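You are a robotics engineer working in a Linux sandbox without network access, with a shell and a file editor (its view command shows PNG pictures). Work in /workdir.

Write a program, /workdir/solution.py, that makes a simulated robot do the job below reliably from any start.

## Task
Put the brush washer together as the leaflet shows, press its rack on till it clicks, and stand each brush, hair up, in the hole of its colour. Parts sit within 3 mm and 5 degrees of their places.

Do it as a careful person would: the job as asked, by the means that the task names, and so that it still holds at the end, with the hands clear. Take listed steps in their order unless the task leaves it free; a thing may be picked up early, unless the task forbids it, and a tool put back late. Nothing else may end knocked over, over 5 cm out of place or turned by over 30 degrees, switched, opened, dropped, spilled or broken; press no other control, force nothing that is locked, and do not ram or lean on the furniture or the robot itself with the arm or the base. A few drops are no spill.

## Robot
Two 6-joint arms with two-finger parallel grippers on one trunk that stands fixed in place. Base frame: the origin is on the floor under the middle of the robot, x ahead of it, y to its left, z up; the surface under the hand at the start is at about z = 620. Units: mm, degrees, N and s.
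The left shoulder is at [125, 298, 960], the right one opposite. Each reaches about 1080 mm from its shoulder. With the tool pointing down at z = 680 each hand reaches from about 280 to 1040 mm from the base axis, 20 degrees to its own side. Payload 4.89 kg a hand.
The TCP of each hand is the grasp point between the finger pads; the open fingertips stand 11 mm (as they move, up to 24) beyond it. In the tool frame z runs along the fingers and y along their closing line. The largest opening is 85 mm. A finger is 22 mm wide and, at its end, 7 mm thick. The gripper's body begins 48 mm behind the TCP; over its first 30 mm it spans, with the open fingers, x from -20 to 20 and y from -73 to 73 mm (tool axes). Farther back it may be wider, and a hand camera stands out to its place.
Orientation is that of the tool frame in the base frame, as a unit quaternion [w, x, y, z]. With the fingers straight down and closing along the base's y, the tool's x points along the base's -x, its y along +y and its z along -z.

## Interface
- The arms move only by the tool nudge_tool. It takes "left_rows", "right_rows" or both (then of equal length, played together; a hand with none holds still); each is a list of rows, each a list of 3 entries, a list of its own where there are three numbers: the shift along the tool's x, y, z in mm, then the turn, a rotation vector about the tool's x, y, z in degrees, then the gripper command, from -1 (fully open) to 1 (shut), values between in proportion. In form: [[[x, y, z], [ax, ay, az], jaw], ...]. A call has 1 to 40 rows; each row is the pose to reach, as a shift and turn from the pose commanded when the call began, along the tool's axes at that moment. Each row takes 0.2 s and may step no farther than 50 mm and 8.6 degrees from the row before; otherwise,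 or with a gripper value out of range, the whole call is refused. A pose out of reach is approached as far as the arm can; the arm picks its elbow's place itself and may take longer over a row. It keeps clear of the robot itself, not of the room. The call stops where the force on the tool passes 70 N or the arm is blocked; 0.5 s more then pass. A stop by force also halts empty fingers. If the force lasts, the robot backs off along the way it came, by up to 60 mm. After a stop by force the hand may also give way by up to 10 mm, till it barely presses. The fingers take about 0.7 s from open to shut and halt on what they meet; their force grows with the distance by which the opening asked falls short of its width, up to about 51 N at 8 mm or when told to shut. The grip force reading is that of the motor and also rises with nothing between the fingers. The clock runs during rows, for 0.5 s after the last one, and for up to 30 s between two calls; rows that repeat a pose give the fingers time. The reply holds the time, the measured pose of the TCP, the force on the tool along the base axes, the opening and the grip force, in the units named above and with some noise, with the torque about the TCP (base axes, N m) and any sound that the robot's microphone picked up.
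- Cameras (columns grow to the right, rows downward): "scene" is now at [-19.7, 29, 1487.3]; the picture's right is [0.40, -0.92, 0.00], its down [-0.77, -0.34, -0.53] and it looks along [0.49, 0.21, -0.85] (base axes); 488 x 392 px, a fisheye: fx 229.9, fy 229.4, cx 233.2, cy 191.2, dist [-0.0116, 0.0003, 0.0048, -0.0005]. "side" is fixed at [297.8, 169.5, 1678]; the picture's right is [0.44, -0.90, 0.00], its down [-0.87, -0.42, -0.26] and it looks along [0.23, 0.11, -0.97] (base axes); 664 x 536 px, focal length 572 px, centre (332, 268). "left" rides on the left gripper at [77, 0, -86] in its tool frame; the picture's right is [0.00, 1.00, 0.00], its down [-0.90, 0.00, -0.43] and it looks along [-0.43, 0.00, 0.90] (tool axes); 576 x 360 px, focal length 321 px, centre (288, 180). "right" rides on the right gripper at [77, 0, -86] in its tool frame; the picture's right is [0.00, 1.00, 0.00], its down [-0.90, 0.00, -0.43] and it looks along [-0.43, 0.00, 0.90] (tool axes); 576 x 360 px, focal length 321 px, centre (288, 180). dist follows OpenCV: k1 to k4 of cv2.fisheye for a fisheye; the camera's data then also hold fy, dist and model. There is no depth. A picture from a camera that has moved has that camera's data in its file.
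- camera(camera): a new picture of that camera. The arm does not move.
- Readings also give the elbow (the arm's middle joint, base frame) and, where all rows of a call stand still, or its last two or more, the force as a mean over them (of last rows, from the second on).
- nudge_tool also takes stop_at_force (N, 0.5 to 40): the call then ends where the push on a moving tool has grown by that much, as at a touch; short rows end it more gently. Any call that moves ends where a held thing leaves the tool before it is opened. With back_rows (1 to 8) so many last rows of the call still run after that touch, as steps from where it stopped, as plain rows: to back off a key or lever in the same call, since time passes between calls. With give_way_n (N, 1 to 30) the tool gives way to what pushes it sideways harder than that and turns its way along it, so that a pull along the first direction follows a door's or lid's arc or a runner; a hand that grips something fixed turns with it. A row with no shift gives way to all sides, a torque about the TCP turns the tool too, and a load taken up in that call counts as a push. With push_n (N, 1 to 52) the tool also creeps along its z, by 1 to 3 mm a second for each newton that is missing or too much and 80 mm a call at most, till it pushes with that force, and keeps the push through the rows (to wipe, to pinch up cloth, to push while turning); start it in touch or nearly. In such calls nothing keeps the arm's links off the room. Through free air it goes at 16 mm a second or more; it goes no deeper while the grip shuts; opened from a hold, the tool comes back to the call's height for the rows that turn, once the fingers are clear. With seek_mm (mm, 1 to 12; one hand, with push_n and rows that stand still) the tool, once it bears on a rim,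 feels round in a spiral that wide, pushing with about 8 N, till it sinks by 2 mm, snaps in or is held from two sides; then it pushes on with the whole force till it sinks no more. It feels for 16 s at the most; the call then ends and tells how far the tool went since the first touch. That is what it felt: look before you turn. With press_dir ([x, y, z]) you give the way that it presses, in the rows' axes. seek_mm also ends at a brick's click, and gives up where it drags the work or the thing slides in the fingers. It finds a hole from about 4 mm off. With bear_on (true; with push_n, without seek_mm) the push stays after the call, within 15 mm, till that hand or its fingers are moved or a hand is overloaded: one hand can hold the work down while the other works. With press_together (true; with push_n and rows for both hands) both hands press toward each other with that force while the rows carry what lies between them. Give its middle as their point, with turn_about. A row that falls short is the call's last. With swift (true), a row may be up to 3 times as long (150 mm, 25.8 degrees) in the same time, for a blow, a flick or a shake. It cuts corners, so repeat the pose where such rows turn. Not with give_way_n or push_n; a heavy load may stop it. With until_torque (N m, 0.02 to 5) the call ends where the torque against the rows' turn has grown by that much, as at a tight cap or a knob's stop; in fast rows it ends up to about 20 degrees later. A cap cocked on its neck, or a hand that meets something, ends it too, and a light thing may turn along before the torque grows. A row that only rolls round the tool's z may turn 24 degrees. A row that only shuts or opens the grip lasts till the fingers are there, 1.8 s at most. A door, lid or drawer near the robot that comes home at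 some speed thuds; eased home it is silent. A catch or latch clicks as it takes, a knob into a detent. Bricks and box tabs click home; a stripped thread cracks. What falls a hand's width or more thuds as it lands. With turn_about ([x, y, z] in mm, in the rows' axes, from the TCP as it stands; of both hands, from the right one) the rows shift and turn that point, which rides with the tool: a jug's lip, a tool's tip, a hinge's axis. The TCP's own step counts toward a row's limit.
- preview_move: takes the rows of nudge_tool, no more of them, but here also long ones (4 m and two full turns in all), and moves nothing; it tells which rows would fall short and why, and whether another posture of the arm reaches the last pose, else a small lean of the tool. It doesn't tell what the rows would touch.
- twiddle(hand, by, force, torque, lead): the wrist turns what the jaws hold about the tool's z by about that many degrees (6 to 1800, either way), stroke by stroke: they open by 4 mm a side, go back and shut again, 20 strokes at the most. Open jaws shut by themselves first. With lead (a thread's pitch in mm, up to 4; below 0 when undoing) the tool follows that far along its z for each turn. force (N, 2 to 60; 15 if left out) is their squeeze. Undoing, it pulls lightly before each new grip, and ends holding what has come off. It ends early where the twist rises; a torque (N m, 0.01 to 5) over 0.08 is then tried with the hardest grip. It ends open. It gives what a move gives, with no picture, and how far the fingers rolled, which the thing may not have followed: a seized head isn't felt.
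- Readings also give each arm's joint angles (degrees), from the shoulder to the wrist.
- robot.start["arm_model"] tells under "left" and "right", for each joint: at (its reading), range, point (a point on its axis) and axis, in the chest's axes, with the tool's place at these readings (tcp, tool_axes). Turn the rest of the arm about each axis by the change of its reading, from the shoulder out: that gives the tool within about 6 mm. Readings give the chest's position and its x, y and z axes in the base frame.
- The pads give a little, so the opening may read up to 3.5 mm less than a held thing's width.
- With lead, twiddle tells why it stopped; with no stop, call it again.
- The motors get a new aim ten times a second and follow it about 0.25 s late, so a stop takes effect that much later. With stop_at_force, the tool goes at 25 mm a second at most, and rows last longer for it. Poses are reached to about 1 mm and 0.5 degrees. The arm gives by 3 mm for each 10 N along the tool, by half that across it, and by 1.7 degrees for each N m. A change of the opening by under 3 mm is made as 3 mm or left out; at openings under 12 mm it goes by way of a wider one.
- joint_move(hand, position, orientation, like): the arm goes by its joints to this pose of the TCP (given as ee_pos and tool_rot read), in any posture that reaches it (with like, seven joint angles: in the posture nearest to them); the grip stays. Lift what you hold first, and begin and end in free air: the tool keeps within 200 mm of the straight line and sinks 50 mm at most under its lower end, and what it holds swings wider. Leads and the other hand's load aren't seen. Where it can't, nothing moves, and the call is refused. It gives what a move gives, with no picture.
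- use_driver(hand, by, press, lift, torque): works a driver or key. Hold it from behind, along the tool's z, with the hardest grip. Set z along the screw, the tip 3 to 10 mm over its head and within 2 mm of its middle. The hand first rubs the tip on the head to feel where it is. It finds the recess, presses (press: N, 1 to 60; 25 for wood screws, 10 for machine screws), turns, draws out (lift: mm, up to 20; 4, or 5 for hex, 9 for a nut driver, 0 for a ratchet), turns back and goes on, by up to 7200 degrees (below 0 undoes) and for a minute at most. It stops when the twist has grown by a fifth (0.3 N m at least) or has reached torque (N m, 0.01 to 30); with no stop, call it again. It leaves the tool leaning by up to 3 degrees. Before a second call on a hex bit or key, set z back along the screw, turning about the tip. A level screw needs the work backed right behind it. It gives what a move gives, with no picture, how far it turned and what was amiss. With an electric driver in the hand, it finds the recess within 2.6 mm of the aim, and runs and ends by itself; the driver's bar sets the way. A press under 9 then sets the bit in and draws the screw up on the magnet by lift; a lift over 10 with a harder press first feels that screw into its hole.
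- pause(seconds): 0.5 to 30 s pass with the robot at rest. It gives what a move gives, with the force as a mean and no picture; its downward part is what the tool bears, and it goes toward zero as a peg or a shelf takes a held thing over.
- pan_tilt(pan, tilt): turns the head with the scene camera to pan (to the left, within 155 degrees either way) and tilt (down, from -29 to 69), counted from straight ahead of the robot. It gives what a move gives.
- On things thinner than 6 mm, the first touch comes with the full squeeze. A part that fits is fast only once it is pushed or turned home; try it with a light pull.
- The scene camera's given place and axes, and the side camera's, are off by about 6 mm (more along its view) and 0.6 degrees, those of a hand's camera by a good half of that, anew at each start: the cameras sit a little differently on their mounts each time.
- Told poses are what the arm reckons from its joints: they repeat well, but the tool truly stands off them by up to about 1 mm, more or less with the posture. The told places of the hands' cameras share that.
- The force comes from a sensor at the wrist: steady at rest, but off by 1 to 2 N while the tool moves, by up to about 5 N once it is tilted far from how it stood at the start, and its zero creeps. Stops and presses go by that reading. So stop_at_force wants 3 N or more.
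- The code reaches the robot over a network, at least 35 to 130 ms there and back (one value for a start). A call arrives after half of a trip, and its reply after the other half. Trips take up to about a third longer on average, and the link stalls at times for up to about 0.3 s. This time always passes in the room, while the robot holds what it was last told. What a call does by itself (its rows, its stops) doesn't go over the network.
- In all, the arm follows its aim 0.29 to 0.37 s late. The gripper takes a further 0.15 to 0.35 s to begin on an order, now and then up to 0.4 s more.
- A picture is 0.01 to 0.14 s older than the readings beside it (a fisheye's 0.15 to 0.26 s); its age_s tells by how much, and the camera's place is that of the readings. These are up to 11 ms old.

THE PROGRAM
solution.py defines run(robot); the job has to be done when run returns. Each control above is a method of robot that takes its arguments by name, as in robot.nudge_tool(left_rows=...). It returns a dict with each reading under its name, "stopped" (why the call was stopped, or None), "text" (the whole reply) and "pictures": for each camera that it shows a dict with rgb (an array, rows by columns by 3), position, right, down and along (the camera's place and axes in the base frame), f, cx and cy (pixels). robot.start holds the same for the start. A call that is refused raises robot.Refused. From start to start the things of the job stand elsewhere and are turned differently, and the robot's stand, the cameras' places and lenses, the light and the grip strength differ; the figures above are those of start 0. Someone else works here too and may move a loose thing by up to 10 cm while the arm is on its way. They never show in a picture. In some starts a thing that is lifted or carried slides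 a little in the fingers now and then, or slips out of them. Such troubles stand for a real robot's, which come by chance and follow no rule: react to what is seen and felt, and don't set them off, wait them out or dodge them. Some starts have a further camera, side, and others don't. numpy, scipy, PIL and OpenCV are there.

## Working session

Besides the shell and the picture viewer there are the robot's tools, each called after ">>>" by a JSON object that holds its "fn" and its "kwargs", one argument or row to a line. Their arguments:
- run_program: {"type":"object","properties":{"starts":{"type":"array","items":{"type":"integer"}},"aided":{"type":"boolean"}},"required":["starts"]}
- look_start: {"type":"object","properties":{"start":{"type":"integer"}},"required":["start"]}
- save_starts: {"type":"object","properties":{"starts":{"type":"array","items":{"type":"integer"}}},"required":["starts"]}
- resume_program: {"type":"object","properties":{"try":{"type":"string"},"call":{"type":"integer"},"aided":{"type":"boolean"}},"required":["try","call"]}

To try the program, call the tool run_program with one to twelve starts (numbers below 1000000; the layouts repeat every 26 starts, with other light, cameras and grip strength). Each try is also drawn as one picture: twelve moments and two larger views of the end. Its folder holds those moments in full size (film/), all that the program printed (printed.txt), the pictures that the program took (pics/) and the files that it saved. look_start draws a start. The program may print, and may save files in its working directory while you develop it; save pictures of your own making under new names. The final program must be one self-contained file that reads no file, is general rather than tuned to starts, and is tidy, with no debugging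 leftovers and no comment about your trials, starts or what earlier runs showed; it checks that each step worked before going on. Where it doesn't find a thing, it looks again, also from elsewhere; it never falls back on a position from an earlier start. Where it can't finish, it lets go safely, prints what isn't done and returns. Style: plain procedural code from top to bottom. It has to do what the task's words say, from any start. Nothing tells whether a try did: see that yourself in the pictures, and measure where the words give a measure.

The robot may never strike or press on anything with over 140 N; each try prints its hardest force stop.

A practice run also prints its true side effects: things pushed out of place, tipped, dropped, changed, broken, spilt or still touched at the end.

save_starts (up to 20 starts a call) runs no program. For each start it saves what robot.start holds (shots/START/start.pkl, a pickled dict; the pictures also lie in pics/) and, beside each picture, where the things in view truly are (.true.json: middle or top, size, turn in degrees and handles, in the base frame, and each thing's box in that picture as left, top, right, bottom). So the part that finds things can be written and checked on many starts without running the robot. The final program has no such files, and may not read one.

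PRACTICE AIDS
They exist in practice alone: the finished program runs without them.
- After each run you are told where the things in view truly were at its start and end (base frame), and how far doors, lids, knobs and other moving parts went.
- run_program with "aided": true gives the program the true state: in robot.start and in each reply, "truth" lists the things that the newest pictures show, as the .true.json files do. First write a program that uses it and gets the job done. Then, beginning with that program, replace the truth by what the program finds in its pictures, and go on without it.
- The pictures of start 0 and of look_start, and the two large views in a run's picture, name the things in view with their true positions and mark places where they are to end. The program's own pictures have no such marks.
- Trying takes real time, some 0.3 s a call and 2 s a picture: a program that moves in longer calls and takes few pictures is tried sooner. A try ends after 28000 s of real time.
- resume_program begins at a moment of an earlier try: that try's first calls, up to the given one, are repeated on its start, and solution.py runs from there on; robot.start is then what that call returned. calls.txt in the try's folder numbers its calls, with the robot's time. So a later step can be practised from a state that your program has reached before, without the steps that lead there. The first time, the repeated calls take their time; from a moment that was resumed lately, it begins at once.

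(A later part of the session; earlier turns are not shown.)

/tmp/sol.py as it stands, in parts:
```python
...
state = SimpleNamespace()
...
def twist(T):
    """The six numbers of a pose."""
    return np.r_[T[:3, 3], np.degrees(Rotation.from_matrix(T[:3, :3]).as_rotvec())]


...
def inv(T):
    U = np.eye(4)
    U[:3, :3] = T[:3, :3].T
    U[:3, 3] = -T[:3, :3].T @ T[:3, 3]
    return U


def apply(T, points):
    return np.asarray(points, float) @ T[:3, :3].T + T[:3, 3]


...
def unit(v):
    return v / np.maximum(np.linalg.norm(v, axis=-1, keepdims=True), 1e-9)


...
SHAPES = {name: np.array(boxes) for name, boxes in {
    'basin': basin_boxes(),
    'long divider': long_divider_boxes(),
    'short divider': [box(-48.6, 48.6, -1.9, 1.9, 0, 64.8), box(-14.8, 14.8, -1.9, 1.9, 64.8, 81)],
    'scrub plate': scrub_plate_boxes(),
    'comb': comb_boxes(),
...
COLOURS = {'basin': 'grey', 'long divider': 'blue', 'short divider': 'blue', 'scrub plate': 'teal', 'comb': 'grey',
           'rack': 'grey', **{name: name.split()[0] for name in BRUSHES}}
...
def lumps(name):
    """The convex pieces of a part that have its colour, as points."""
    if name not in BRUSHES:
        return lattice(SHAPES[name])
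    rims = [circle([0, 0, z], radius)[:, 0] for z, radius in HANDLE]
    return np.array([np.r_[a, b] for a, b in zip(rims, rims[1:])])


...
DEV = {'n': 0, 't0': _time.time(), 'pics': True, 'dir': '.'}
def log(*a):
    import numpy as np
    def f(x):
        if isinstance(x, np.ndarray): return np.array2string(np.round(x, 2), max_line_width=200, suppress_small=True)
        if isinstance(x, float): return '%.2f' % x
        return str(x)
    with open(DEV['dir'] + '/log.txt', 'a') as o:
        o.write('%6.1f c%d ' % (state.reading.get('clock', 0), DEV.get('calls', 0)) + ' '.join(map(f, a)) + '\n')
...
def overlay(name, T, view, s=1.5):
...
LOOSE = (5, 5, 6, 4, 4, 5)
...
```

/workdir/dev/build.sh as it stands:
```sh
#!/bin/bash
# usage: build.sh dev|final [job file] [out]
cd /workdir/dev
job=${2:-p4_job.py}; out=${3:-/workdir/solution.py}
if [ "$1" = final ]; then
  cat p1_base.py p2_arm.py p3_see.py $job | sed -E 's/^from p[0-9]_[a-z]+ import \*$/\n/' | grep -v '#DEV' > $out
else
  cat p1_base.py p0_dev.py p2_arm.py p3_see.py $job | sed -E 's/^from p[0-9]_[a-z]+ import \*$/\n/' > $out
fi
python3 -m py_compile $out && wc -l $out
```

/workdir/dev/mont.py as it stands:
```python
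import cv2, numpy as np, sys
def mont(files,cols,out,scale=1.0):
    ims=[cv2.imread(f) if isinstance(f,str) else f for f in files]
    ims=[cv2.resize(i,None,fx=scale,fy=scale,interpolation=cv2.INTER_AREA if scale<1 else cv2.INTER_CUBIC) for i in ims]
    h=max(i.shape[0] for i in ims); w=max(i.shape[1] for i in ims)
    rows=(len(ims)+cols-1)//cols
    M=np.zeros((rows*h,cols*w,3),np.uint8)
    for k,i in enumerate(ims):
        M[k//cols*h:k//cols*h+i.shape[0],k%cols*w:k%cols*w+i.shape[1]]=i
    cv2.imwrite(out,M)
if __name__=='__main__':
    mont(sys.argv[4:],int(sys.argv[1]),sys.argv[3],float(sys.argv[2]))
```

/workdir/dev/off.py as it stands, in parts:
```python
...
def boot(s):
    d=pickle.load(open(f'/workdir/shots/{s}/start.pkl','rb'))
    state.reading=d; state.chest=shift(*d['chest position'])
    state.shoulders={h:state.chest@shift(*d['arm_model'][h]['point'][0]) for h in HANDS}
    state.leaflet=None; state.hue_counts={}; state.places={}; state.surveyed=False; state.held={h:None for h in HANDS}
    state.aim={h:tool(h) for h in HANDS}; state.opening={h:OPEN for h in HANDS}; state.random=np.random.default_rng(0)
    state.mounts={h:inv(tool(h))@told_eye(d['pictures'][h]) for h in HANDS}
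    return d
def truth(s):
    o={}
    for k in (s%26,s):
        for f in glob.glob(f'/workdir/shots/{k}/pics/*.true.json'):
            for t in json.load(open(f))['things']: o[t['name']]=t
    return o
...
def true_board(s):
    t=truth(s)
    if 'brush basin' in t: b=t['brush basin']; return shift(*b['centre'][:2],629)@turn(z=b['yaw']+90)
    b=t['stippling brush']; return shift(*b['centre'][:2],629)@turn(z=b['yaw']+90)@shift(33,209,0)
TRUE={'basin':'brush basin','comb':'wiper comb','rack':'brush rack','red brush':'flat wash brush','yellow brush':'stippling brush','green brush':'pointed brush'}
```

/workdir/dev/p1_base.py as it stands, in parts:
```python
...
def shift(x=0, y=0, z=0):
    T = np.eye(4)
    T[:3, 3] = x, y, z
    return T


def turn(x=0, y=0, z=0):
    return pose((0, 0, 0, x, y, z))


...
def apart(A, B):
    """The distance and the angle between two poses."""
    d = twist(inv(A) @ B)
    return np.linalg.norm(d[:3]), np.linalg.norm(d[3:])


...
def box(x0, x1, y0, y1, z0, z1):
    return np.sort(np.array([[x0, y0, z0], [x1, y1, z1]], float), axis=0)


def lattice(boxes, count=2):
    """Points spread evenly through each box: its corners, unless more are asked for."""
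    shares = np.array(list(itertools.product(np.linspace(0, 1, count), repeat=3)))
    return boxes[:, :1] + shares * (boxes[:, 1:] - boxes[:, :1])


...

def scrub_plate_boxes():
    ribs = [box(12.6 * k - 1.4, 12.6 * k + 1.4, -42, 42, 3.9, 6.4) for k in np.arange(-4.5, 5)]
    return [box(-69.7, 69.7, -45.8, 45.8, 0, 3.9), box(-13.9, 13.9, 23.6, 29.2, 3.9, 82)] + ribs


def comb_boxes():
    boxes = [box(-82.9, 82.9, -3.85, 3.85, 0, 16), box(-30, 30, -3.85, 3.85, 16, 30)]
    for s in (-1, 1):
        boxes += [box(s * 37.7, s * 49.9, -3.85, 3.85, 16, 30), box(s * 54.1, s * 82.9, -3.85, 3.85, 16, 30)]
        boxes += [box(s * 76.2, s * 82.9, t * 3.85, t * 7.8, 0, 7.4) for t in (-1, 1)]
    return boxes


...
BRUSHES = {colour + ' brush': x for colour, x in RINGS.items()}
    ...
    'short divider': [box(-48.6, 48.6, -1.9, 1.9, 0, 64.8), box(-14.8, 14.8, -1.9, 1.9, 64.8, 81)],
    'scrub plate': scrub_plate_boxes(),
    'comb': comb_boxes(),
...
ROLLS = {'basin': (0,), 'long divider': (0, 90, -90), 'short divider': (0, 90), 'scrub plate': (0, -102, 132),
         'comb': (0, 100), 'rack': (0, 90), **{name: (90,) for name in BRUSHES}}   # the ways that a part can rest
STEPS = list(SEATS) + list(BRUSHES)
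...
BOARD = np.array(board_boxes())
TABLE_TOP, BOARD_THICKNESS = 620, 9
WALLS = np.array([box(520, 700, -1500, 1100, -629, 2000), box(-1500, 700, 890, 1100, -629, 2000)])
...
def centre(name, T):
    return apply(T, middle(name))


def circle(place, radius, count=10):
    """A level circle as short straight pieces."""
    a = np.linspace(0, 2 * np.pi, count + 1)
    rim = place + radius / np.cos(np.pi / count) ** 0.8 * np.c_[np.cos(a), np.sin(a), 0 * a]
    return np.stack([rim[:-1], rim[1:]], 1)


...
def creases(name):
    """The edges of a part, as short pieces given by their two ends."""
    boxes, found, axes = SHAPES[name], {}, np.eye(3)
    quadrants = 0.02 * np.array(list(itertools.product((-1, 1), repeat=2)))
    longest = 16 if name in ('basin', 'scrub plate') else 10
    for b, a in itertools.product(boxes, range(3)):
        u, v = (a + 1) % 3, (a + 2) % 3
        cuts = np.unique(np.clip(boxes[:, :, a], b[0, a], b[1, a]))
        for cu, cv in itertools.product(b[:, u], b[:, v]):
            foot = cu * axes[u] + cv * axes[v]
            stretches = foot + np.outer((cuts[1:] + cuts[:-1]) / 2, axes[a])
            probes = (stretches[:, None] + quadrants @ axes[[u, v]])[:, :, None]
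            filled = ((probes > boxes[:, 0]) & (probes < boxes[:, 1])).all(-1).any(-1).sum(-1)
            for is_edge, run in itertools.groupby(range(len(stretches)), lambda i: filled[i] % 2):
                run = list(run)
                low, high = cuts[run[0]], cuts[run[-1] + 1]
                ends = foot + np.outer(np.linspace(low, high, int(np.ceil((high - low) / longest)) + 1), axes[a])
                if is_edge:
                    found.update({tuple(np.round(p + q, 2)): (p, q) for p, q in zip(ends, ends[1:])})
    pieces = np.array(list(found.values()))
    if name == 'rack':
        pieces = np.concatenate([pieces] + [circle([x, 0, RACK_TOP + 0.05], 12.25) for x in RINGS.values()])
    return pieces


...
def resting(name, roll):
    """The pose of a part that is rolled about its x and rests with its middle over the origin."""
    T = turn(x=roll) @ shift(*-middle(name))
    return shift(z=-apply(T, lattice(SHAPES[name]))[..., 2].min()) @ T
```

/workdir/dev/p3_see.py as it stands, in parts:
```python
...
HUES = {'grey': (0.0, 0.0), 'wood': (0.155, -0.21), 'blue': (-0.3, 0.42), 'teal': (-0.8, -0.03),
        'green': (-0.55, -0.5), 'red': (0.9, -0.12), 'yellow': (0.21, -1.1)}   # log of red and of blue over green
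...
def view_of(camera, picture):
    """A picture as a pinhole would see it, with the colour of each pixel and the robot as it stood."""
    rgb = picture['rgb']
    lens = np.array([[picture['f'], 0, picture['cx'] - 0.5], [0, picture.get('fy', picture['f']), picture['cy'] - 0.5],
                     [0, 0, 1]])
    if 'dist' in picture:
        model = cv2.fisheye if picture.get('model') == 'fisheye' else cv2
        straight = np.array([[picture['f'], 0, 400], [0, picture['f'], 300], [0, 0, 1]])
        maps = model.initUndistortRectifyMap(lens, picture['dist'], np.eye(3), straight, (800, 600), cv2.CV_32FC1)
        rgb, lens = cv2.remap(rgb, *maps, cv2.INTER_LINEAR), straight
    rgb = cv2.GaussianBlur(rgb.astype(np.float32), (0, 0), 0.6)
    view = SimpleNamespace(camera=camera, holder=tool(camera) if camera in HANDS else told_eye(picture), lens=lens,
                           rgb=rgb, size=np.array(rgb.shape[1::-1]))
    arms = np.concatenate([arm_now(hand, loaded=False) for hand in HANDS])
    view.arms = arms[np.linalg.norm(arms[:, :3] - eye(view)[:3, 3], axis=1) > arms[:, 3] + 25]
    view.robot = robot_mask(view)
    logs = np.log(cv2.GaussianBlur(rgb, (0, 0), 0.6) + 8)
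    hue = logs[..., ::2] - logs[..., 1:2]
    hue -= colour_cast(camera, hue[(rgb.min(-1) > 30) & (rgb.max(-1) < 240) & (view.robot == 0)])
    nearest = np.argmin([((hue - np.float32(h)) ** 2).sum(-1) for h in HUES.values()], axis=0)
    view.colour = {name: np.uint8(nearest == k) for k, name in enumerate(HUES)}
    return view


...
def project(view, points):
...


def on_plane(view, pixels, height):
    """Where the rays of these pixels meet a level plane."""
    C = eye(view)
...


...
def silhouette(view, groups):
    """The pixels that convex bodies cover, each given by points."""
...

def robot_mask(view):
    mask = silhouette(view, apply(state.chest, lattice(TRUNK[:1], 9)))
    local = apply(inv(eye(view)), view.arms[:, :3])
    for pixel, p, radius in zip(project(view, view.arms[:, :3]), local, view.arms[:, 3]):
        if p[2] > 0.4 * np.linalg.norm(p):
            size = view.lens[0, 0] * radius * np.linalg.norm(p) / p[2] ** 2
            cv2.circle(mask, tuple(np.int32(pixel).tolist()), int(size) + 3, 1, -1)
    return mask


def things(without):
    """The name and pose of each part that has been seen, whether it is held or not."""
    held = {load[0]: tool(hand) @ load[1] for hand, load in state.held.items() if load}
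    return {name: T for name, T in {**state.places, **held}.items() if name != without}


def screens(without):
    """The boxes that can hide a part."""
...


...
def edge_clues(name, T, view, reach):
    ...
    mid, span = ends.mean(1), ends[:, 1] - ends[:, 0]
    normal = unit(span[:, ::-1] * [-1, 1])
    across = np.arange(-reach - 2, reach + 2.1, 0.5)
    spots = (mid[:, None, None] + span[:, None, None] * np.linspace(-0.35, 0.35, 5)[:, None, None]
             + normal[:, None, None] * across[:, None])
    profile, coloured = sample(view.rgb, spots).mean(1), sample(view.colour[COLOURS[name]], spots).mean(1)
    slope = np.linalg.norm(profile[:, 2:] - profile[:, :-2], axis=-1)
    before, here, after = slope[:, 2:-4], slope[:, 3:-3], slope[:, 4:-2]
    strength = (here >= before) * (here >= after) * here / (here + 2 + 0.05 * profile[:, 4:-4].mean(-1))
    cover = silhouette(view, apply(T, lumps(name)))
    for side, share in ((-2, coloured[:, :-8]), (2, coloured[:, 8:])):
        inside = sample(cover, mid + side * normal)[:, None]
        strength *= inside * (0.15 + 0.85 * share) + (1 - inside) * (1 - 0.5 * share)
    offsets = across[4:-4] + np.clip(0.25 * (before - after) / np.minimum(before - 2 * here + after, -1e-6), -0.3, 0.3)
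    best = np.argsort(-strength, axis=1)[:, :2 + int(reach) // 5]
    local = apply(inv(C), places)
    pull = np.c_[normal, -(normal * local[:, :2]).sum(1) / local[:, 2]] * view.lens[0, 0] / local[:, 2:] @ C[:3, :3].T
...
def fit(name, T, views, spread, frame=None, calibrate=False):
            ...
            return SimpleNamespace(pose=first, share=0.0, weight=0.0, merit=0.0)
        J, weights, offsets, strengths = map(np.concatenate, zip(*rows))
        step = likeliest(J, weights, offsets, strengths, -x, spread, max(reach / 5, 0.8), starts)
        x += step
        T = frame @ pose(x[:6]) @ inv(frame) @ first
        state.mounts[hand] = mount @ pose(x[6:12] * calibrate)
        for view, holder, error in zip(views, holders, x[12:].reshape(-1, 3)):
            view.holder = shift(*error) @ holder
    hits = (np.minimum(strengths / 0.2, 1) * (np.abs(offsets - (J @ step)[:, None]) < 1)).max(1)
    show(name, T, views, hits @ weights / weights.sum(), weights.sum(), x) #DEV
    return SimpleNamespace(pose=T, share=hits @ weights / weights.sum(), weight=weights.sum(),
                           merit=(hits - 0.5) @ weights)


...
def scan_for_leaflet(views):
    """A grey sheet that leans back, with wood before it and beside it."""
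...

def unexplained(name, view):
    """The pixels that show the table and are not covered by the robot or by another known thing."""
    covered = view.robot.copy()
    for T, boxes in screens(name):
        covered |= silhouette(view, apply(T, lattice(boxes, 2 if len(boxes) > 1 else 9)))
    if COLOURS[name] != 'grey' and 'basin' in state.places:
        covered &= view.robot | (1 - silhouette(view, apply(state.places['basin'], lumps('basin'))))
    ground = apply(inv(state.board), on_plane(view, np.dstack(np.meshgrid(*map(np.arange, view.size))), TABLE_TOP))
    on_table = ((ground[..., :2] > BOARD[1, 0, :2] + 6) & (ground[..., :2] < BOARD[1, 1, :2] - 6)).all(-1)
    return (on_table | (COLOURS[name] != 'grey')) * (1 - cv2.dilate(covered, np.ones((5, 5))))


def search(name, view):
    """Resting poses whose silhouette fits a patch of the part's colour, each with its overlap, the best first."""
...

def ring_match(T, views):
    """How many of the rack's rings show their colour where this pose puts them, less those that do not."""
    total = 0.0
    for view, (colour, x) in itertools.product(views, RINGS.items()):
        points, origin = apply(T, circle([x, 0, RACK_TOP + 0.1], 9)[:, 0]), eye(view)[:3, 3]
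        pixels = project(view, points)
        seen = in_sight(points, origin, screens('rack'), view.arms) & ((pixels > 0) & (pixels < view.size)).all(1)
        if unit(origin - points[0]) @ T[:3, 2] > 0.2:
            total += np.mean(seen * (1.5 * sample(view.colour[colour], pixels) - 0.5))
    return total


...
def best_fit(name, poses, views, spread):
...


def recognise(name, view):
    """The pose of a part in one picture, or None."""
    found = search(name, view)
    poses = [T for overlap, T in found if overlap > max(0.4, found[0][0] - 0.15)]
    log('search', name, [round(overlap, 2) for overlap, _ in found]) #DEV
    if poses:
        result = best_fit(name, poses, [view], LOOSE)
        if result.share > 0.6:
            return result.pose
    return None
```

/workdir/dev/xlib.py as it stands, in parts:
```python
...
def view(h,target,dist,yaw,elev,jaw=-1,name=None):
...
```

```bash
cd /workdir && cat > dev/t_search2.py <<'E'
from off import *
DEV['pics']=False
ims=[]
for spec in sys.argv[1:]:
    s,h,name=spec.split(':'); s=int(s); name=[n for n in SHAPES if n.startswith(name)][0]
    d=boot(s); state.board=true_board(s)
    V={h:view_of(h,d['pictures'][h]) for h in ('left','right','scene')}
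    state.leaflet=scan_for_leaflet(list(V.values()))[0]; state.places['basin']=state.board
    v=V['left' if h=='l' else 'right']
    f=search(name,v); P=[T for ov,T in f if ov>max(.3,f[0][0]-.15)]
    r=best_fit(name,P,[v],LOOSE)
    fr=unexplained(name,v); m=np.dstack([fr*80,v.colour[COLOURS[name]]*fr*200,silhouette(v,apply(f[0][1],lumps(name)))*255]).astype(np.uint8)
    ims+=[overlay(name,r.pose,v,1.),cv2.rotate(m,cv2.ROTATE_180)]
    print(spec,[round(o,2) for o,_ in f],r.share,twist(inv(state.board)@r.pose))
mont(ims,4,'/tmp/a.png',.8)
E
python3 dev/t_search2.py 3:l:bas 13:l:bas 0:l:scr 0:r:red 11:l:rac 12:l:lon 15:l:rac 25:l:rac 6:l:lon 18:l:scr
```

```text
3:l:bas [0.86, 0.79, 0.78, 0.78] 0.8074644185585526 [  6.38 -55.26  -7.    -1.26  -0.1    0.02]
13:l:bas [0.89, 0.86, 0.81, 0.8] 0.6593629635974089 [  7.3  -32.18  -2.65   1.26  -1.08   1.12]
0:l:scr [0.88, 0.83, 0.72, 0.72] 0.9050623082736489 [ 17.54 419.88 -18.79  -0.47   0.7  -81.31]
0:r:red [0.46, 0.45, 0.17, 0.16] 0.960627990257895 [-124.93 -274.09    5.09   68.78   68.67   69.51]
11:l:rac [0.68, 0.68, 0.64, 0.64] 0.7939805960168645 [110.45 179.39  16.74  89.14  -5.7  -10.78]
12:l:lon [0.71, 0.71, 0.71, 0.7] 0.544101841747761 [177.72 272.51   5.11  89.21 -20.25 -17.23]
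15:l:rac [0.5, 0.5, 0.47, 0.47] 0.866025426885774 [ 93.71   1.82  -2.8   -7.43   2.85 140.61]
25:l:rac [0.6, 0.6, 0.45, 0.45] 0.6403466648067271 [-153.34  306.71    0.42   -2.63   -8.93  124.54]
6:l:lon [0.56, 0.56, 0.55, 0.55] 0.5625083703238366 [ 75.94 197.56  10.89  -4.12 131.6  122.66]
18:l:scr [0.88, 0.81, 0.76, 0.72] 0.916299492486422 [ -32.36  430.07   -3.15   -3.48    2.18 -165.65]
```

View /tmp/a.png

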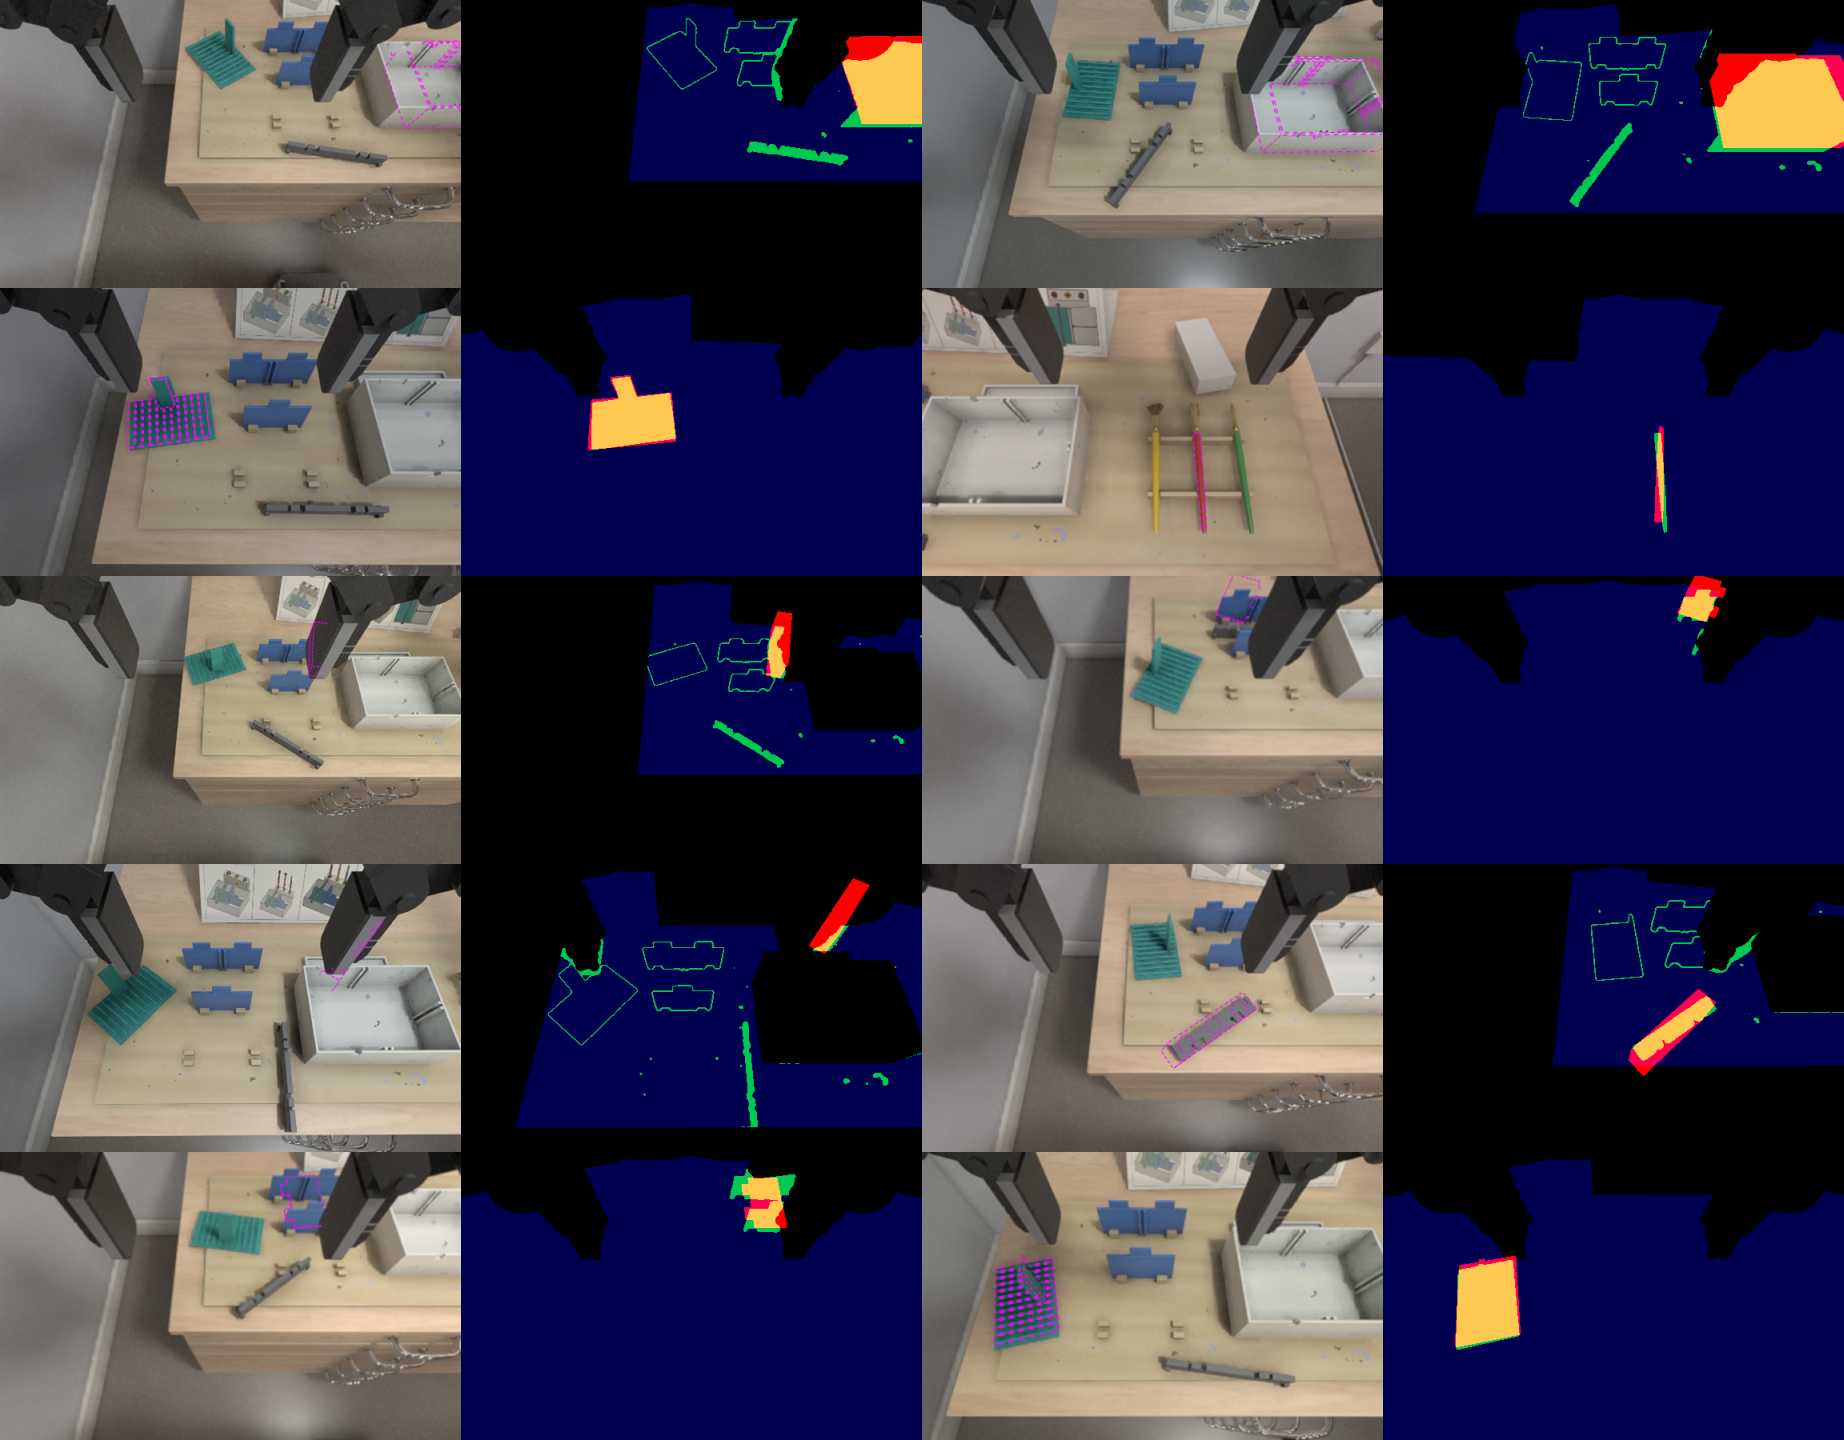

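```bash
cd /workdir && python3 - <<'E'
s=open('dev/p1_base.py').read()
a=s.index('def scrub_plate_boxes'); b=s.index('def comb_boxes')
s=s[:a]+s[b:]
s=s.replace("'scrub plate': scrub_plate_boxes(),","'scrub plate': [box(-69.7, 69.7, -45.8, 45.8, 0, 3.9), box(-13.9, 13.9, 23.6, 29.2, 3.9, 82)],")
s=s.replace("longest = 16 if name in ('basin', 'scrub plate') else 10","longest = 16 if name == 'basin' else 10")
open('dev/p1_base.py','w').write(s)
s=open('dev/p3_see.py').read()
s=s.replace('''            size = view.lens[0, 0] * radius * np.linalg.norm(p) / p[2] ** 2
            cv2.circle(mask, tuple(np.int32(pixel).tolist()), int(size) + 3, 1, -1)''','''            size = view.lens[0, 0] * (radius + 5) * np.linalg.norm(p) / p[2] ** 2
            cv2.circle(mask, tuple(np.int32(pixel).tolist()), int(size) + 2, 1, -1)''')
s=s.replace('''    strength = (here >= before) * (here >= after) * here / (here + 2 + 0.05 * profile[:, 4:-4].mean(-1))''','''    noise = 2 + 0.025 * profile[:, 4:-4].mean(-1)
    strength = (here >= before) * (here >= after) * here ** 2 / (here ** 2 + noise ** 2)''')
s=s.replace("np.minimum(strengths / 0.2, 1)","np.minimum(strengths / 0.3, 1)")
a=s.index('def unexplained'); b=s.index('def ring_match')
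s=s[:a]+'''def patches_of(name, view):
    """The pixels where a part could show, and the numbered patches of its colour among them."""
    covered, grey = view.robot.copy(), COLOURS[name] == 'grey'
    for T, boxes in screens(name):
        if grey or boxes is not SHAPES['basin']:
            covered |= silhouette(view, apply(T, lattice(boxes, 9 if boxes.max() > 200 else 2)))
    ground = apply(inv(state.board), on_plane(view, np.dstack(np.meshgrid(*map(np.arange, view.size))), TABLE_TOP))
    margin = -6 if grey else 100
    on_table = ((ground[..., :2] > BOARD[1, 0, :2] - margin) & (ground[..., :2] < BOARD[1, 1, :2] + margin)).all(-1)
    free = np.uint8(on_table) * (1 - cv2.dilate(covered, np.ones((5, 5))))
    coloured = cv2.morphologyEx(view.colour[COLOURS[name]] * free, cv2.MORPH_OPEN, np.ones((3, 3)))
    return free, cv2.connectedComponents(coloured)[1]


def slide_onto(name, T, view, free, patch, span):
    """Shifts a pose over the table to where its silhouette overlaps a patch most. Gives the overlap too."""
    cover = silhouette(view, apply(T, lumps(name)))
    u, v, w, h = cv2.boundingRect(cover)
    if w * h == 0:
        return 0.0, T
    window = (w + 2 * span, h + 2 * span), (u + (w - 1) / 2, v + (h - 1) / 2)
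    both, shown = (cv2.matchTemplate(cv2.getRectSubPix(layer, *window), np.float32(cover[v:v + h, u:u + w]),
                                     cv2.TM_CCORR) for layer in (patch, free))
    _, overlap, _, offset = cv2.minMaxLoc(both / (0.7 * shown + 0.3 * cover.sum() + patch.sum() - both))
    here = centre(name, T)
    return overlap, shift(*on_plane(view, project(view, here) + offset - span, here[2]) - here) @ T


def search(name, view):
    """Resting poses whose silhouette fits a patch of the part's colour, each with its overlap, the best first."""
    free, labels = patches_of(name, view)
    labels[[0, -1]], labels[:, [0, -1]], free[[0, -1]], free[:, [0, -1]] = 0, 0, 0, 0
    areas, free, found = np.bincount(labels.ravel()), np.float32(free), []
    floor = state.board[2, 3] + (RAIL_HEIGHT / 2 if name in BRUSHES else -2)
    for k in [k for k in 1 + np.argsort(-areas[1:])[:4] if areas[k] > 150]:
        patch, spot = np.float32(labels == k), np.argwhere(labels == k).mean(0)[::-1]
        poses = [shift(z=floor) @ turn(z=yaw) @ resting(name, roll) for roll in ROLLS[name] for yaw in range(0, 360, 10)]
        poses = [shift(*on_plane(view, spot, centre(name, T)[2])[:2]) @ T for T in poses]
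        ranked = sorted((slide_onto(name, T, view, free, patch, 30) for T in poses), key=lambda entry: -entry[0])
        for n, (_, T) in enumerate(ranked[:8]):
            if all(apart(T, U)[1] > 25 for _, U in ranked[:n]):
                about = shift(*centre(name, T))
                found.append(max((slide_onto(name, about @ turn(z=yaw) @ inv(about) @ T, view, free, patch, 20)
                                  for yaw in range(-8, 9, 2)), key=lambda entry: entry[0]))
    return sorted(found, key=lambda entry: -entry[0])


def shown_share(name, T, view):
    """The share of a part's outline box that is in the picture and that nothing known covers."""
    pixels = project(view, apply(T, lumps(name).reshape(-1, 3)))
    cover = silhouette(view, apply(T, lumps(name)))
    in_frame = ((pixels > -12) & (pixels < view.size + 12)).all()
    return in_frame * (cover * patches_of(name, view)[0]).sum() / max(cover.sum(), 1)


'''+s[b:]
a=s.index('def recognise')
s=s[:a]+'''def spot(names, view):
    """Notes the places of those of the parts that a picture shows nearly whole."""
    found = [(overlap, name, T) for name in names for overlap, T in search(name, view) if overlap > 0.55]
    log('spot', [(name[:3], round(overlap, 2)) for overlap, name, _ in found]) #DEV
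    for overlap, name, T in sorted(found, key=lambda entry: -entry[0]):
        if name not in state.places and shown_share(name, T, view) > 0.7:
            rivals = [U for rival, same, U in found if same == name and rival > overlap - 0.08]
            result = best_fit(name, rivals, [view], LOOSE)
            if result.share > 0.55:
                state.places[name] = result.pose
'''
open('dev/p3_see.py','w').write(s)
E
sed -i 's/^TABLE_TOP, BOARD_THICKNESS = 620, 9/TABLE_TOP, BOARD_THICKNESS, RAIL_HEIGHT = 620, 9, 15/' dev/p1_base.py
cat > dev/t_search.py <<'E'
from off import *
DEV['pics']=False
for s in map(int,sys.argv[1:]):
    d=boot(s); t=truth(s); t0=time.time()
    state.board=true_board(s)
    V=[view_of(h,d['pictures'][h]) for h in ('left','right','scene')]
    state.leaflet=scan_for_leaflet(V)[0]
    o=[]
    for v in V[:2]:
        state.places.pop('basin',0); spot(['basin'],v)
        if 'basin' in state.places: o.append('bas %.0f/%.0f'%apart(state.places['basin'],state.board))
        state.places['basin']=state.board
        spot([n for n in STEPS if n not in state.places],v)
    for name in STEPS:
        k=t.get(TRUE.get(name,name))
        if name in state.places and k:
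            T=state.places[name]; e=np.linalg.norm(centre(name,T)-k['centre']); tilt=np.degrees(np.arccos(T[2,2]))
            o.append('%s %.0f'%(name[:3],e)+('' if e<16 and abs(tilt-k['tilt'])<15 else ' BAD(%d)'%tilt))
    print(s,' | '.join(o),'%.0fs'%(time.time()-t0))
E
python3 dev/t_search.py $(seq 0 25) > /tmp/o1 & python3 dev/t_search.py $(seq 1001 1020) > /tmp/o2; wait; cat /tmp/o1 /tmp/o2
```

```text
0 bas 12/3 | lon 4 | sho 4 | scr 4 | com 5 | red 11 | yel 15 | gre 6 6s
1 rac 6 4s
2 rac 3 | red 6 | yel 14 | gre 5 6s
3 scr 7 | com 6 3s
4 com 2 | red 7 | yel 11 | gre 7 4s
5 bas 46/2 | sho 102 BAD(1) | scr 4 | com 6 | red 10 | yel 13 | gre 9 4s
6 scr 3 | com 3 | rac 7 | yel 15 | gre 10 4s
7 bas 5/1 | lon 5 | sho 4 | scr 3 | com 4 | red 14 | yel 17 BAD(90) | gre 13 5s
8 bas 5/1 | com 4 | red 12 | yel 12 | gre 11 4s
9 red 13 | yel 10 | gre 13 2s
10 bas 8/1 | lon 3 | sho 3 | scr 4 | rac 11 | red 15 | yel 23 BAD(91) | gre 13 5s
11 bas 28/1 | bas 6/0 | lon 8 | sho 9 | scr 9 | com 7 | rac 7 | red 10 | yel 11 | gre 10 4s
12 scr 6 | rac 10 2s
13 sho 5 | scr 4 | com 4 | red 11 | yel 19 BAD(89) | gre 10 4s
14 com 12 | rac 6 2s
15 bas 7/0 | lon 6 | sho 6 | scr 7 | com 6 | rac 6 | red 11 | yel 7 | gre 10 4s
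16 com 236 BAD(3) 4s
17 scr 3 | com 173 BAD(2) 4s
18 lon 9 | sho 8 | scr 7 | com 8 | rac 6 4s
19 com 242 BAD(3) 4s
20 scr 8 4s
21 scr 7 | com 3 3s
22 lon 67 BAD(94) | scr 3 | com 4 | red 9 | yel 15 | gre 7 5s
23 sho 5 | com 2 | red 13 | yel 10 | gre 13 3s
24 scr 5 | red 9 | yel 13 | gre 9 3s
25 scr 6 | com 6 | rac 11 3s
1001 com 6 | red 8 | yel 11 | gre 11 4s
1002 com 8 | rac 6 3s
1003 bas 1/1 | bas 15/1 | lon 3 | sho 2 | scr 2 | rac 3 | red 5 | yel 14 | gre 6 6s
1004  2s
1005 scr 2 | com 174 BAD(6) 4s
1006 lon 7 | sho 6 | scr 10 | rac 5 5s
1007 com 243 BAD(4) 4s
1008 bas 8/0 | lon 6 | rac 5 | red 8 | yel 12 | gre 8 4s
1009 scr 2 | com 4 | rac 9 | red 11 | yel 12 | gre 10 4s
1010 lon 8 | sho 6 | scr 7 | red 12 | yel 14 | gre 11 5s
1011 bas 5/0 | lon 4 | sho 4 | com 4 | red 8 | yel 11 | gre 6 4s
1012 scr 7 | rac 5 | yel 13 2s
1013 lon 3 | rac 4 2s
1014 lon 6 | sho 5 | scr 4 | red 8 | yel 16 BAD(90) | gre 7 5s
1015 scr 3 | com 2 | rac 6 3s
1016 rac 10 4s
1017 scr 5 | com 5 3s
1018 scr 4 | red 17 BAD(91) | yel 12 | gre 10 4s
1019 bas 8/0 | sho 103 BAD(1) | scr 9 | com 13 | red 9 | yel 12 | gre 8 4s
1020 scr 4 | com 6 | rac 5 | red 10 | yel 18 BAD(88) | gre 9 3s
```

```bash
cd /workdir && cat > dev/t_search2.py <<'E'
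from off import *
DEV['pics']=False
ims=[]
for spec in sys.argv[1:]:
    s,h,name=spec.split(':'); s=int(s); name=[n for n in SHAPES if n.startswith(name)][0]
    d=boot(s); state.board=true_board(s)
    V={h:view_of(h,d['pictures'][h]) for h in ('left','right','scene')}
    state.leaflet=scan_for_leaflet(list(V.values()))[0]
    if name!='basin': state.places['basin']=state.board
    v=V['left' if h=='l' else 'right']
    f=search(name,v)
    if not f: print(spec,'none'); continue
    P=[T for ov,T in f if ov>f[0][0]-.08]
    r=best_fit(name,P,[v],LOOSE)
    fr,lab=patches_of(name,v); m=np.dstack([fr*80,(lab>0)*200,silhouette(v,apply(f[0][1],lumps(name)))*255]).astype(np.uint8)
    ims+=[overlay(name,r.pose,v,1.),cv2.rotate(m,cv2.ROTATE_180)]
    print(spec,[round(o,2) for o,_ in f],round(r.share,2),round(shown_share(name,f[0][1],v),2),twist(inv(state.board)@r.pose))
mont(ims,4,'/tmp/a.png',.7)
E
python3 dev/t_search2.py 16:l:com 17:l:com 19:l:com 5:l:sho 22:l:lon 0:r:rac 0:r:bas 1:r:red
```

```text
16:l:com [0.8, 0.8, 0.59, 0.59, 0.55, 0.55, 0.44, 0.44, 0.38, 0.37, 0.33, 0.3, 0.23, 0.22] 0.96 0.0 [-27.77 452.34  -2.66   0.42   0.96 175.6 ]
17:l:com [0.66, 0.66, 0.56, 0.55, 0.55, 0.54, 0.5, 0.5, 0.27, 0.26, 0.19, 0.19] 0.73 1.0 [ 80.58 221.68  -3.81   1.78   2.02  89.68]
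19:l:com [0.69, 0.69, 0.58, 0.58, 0.52, 0.52, 0.46, 0.45, 0.43, 0.42, 0.42, 0.42, 0.3, 0.3] 0.64 1.0 [ 78.63 230.79  -3.7    3.56  -0.37  89.56]
5:l:sho [0.8, 0.8, 0.74, 0.74, 0.71, 0.7] 0.81 0.92 [ 95.1  258.7   -4.99   1.09  -1.18 -90.14]
22:l:lon [0.66, 0.66, 0.63, 0.62, 0.55, 0.55, 0.46] 0.68 0.45 [ 86.88 240.36  -4.89 -70.78  78.44 -78.56]
0:r:rac [0.78, 0.78, 0.77, 0.77, 0.05, 0.05] 0.82 0.62 [ 165.19 -263.55   15.95   89.83   14.16    4.84]
0:r:bas [0.94, 0.84, 0.83, 0.35, 0.32, 0.3, 0.01] 0.75 0.0 [ 0.7   8.57  0.08  0.92 -0.01  0.12]
1:r:red [0.86, 0.81] 1.0 0.0 [-128.42 -273.72   11.77   69.33   68.93   69.11]
```

View /tmp/a.png

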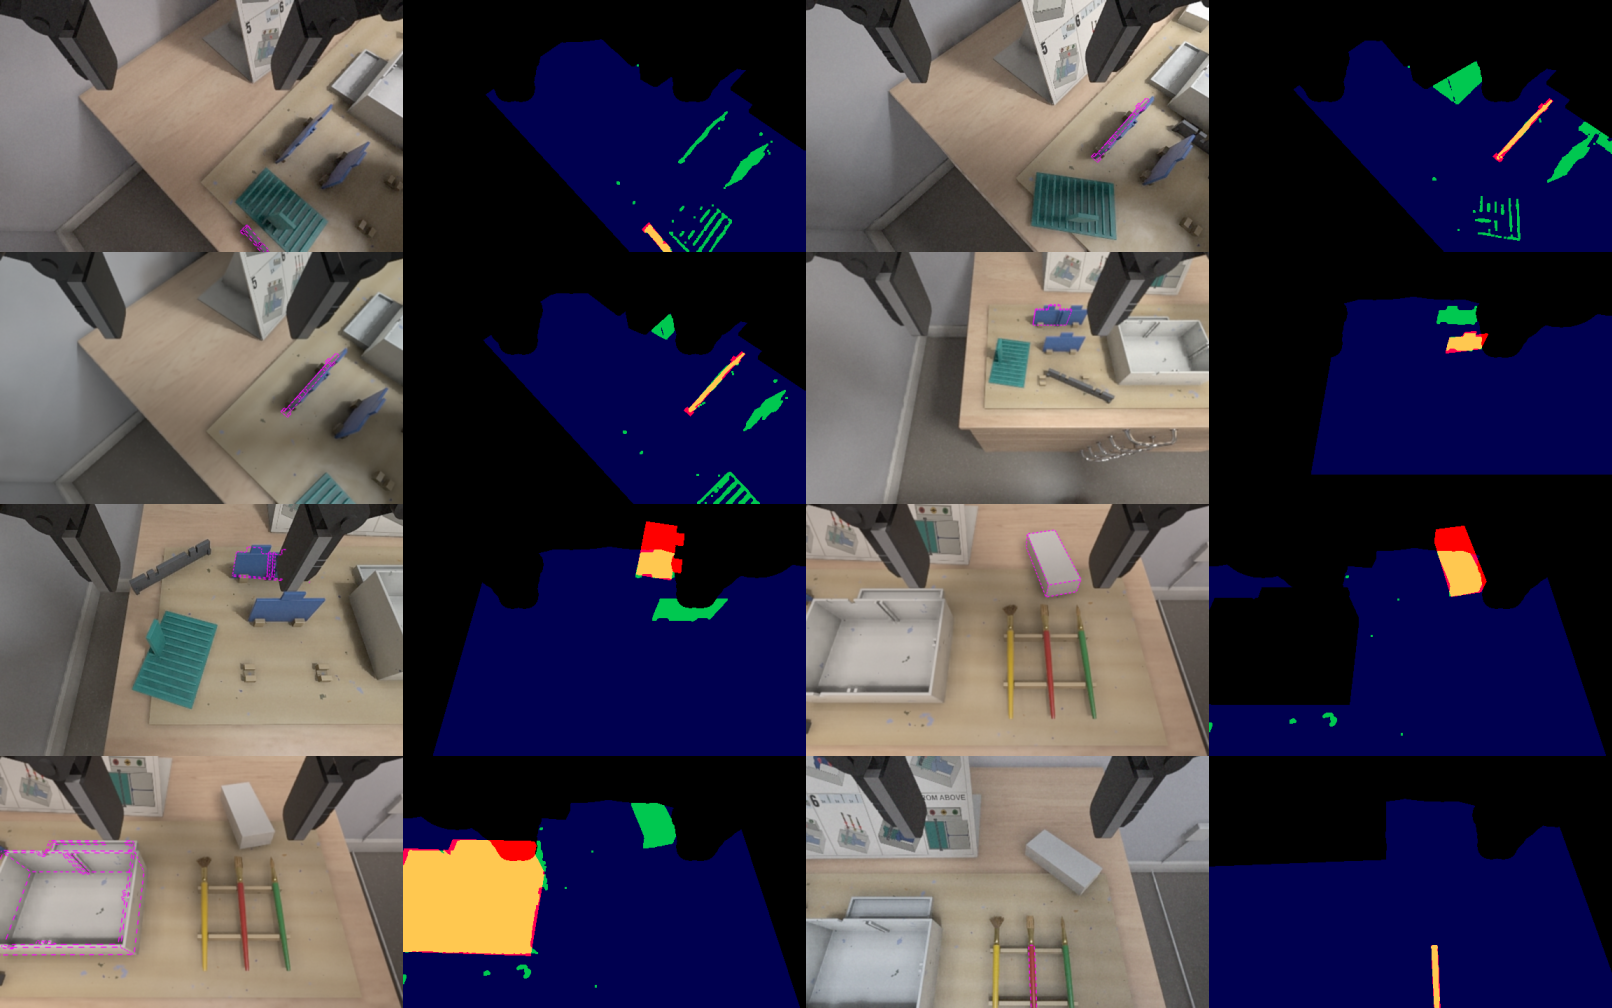

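```bash
cd /workdir && python3 - <<'E'
s=open('dev/p3_see.py').read()
a=s.index('HUES = '); b=s.index('LOOSE')
s=s[:a]+'''HUES = {'grey': [(0, 0)], 'wood': [(0.155, -0.21)], 'red': [(0.9, -0.12)], 'yellow': [(0.21, -1.1)],
        'blue': [(-0.3, 0.42), (-0.13, 0.22)], 'teal': [(-0.8, -0.03), (-0.36, 0)],
        'green': [(-0.55, -0.5), (-0.32, -0.3)]}   # the log of red and of blue over green, in light and in shade
'''+s[b:]
s=s.replace("nearest = np.argmin([((hue - np.float32(h)) ** 2).sum(-1) for h in HUES.values()], axis=0)",
 "misses = [np.min([((hue - np.float32(h)) ** 2).sum(-1) for h in shades], axis=0) for shades in HUES.values()]\n    nearest = np.argmin(misses, axis=0)")
a=s.index('def robot_mask'); b=s.index('def things')
s=s[:a]+'''def robot_mask(view):
    around = unit(lattice(np.array([box(-1, 1, -1, 1, -1, 1)]), 4))
    arms = view.arms[:, None, :3] + (view.arms[:, 3, None, None] + 5) * around
    return silhouette(view, arms) | silhouette(view, apply(state.chest, lattice(TRUNK[:1], 9)))


'''+s[b:]
s=s.replace('''            rivals = [U for rival, same, U in found if same == name and rival > overlap - 0.08]''','''            rivals = [U for rival, same, U in found if same == name and rival > overlap - 0.08
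                      and np.linalg.norm(centre(name, U) - centre(name, T)) < 45]''')
open('dev/p3_see.py','w').write(s)
E
python3 dev/t_search.py $(seq 0 25) > /tmp/o1 & python3 dev/t_search.py $(seq 1001 1020) > /tmp/o2; wait; cat /tmp/o1 /tmp/o2 | sed 's/ | /,/g'
```

```text
0 bas 11/1,lon 4,sho 4,scr 4,com 4,rac 3,red 11,yel 15,gre 6 4s
1 lon 5,rac 6 3s
2 lon 4,rac 3,red 6,yel 14,gre 5 4s
3 lon 67 BAD(83),scr 7,com 6 3s
4 lon 2,scr 4,com 2,rac 5,red 11,yel 11,gre 6 3s
5 bas 32/1,lon 7,sho 7,scr 4,com 7,red 10,yel 13,gre 9 3s
6 sho 96 BAD(2),scr 3,com 3,rac 7,yel 15,gre 11 3s
7 bas 5/1,lon 5,sho 4,scr 3,com 4,red 14,yel 17 BAD(90),gre 13 4s
8 bas 5/1,com 4,red 11,yel 12,gre 11 4s
9 lon 5,sho 5,scr 4,rac 5,red 13,yel 10,gre 13 4s
10 bas 8/1,lon 3,sho 3,scr 4,rac 10,red 15,yel 21 BAD(88),gre 13 5s
11 bas 32/6,bas 6/0,lon 8,sho 9,scr 9,com 7,rac 7,red 10,yel 11,gre 10 4s
12 scr 6,rac 16 BAD(94) 3s
13 lon 6,sho 5,scr 4,com 4,rac 8,red 11,yel 19 BAD(90),gre 10 4s
14 sho 11,scr 16,com 9,rac 6,yel 53 BAD(90) 3s
15 bas 7/0,lon 6,sho 6,scr 9,com 8,rac 6,red 6,yel 6,gre 6 4s
16 lon 4,sho 5 3s
17 lon 10,sho 11,scr 3,rac 439 BAD(90) 4s
18 lon 9,sho 8,scr 7,com 8,rac 6 4s
19 lon 6,sho 5 4s
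20 sho 105 BAD(1),scr 8 4s
21 lon 4,scr 7,com 4 3s
22 sho 4,scr 3,com 4,rac 5,red 13,yel 15,gre 7 4s
23 lon 6,sho 5,com 2,red 14,yel 9,gre 11 3s
24 scr 5,rac 5,red 9,yel 9,gre 9 4s
25 sho 137 BAD(95),scr 6,com 7,rac 11 4s
1001 sho 7,com 6,rac 5,red 8,yel 9,gre 4 4s
1002 scr 9,com 8,rac 6,yel 45 BAD(92) 4s
1003 bas 1/1,bas 10/1,lon 3,sho 2,scr 2,rac 3,red 5,yel 14,gre 5 5s
1004  2s
1005 lon 4,sho 2,scr 2 4s
1006 lon 62 BAD(91),sho 6,scr 10,rac 5 4s
1007 sho 2 4s
1008 bas 5/0,bas 10/1,lon 7,sho 5,scr 6,rac 5,red 8,yel 9,gre 8 5s
1009 sho 97 BAD(1),scr 2,com 4,rac 9,red 12,yel 12,gre 11 4s
1010 lon 8,sho 6,scr 7,rac 9,red 16,yel 14,gre 11 5s
1011 bas 5/0,lon 4,sho 4,scr 5,com 619 BAD(97),red 8,yel 11,gre 7 4s
1012 scr 7,rac 5,yel 13,gre 10 5s
1013 lon 3,rac 4 3s
1014 lon 6,sho 5,scr 4,rac 6,red 8,yel 10,gre 7 4s
1015 sho 99 BAD(0),scr 3,com 3,rac 6 3s
1016 lon 8,sho 8,rac 10 5s
1017 lon 3,scr 5,com 5 3s
1018 lon 2,scr 3,rac 9,red 17 BAD(91),yel 15,gre 10 4s
1019 bas 8/0,lon 19 BAD(2),sho 14,scr 9,com 13,red 8,yel 12,gre 8 3s
1020 sho 95 BAD(3),scr 4,com 6,rac 5,red 10,yel 18 BAD(88),gre 9 3s
```

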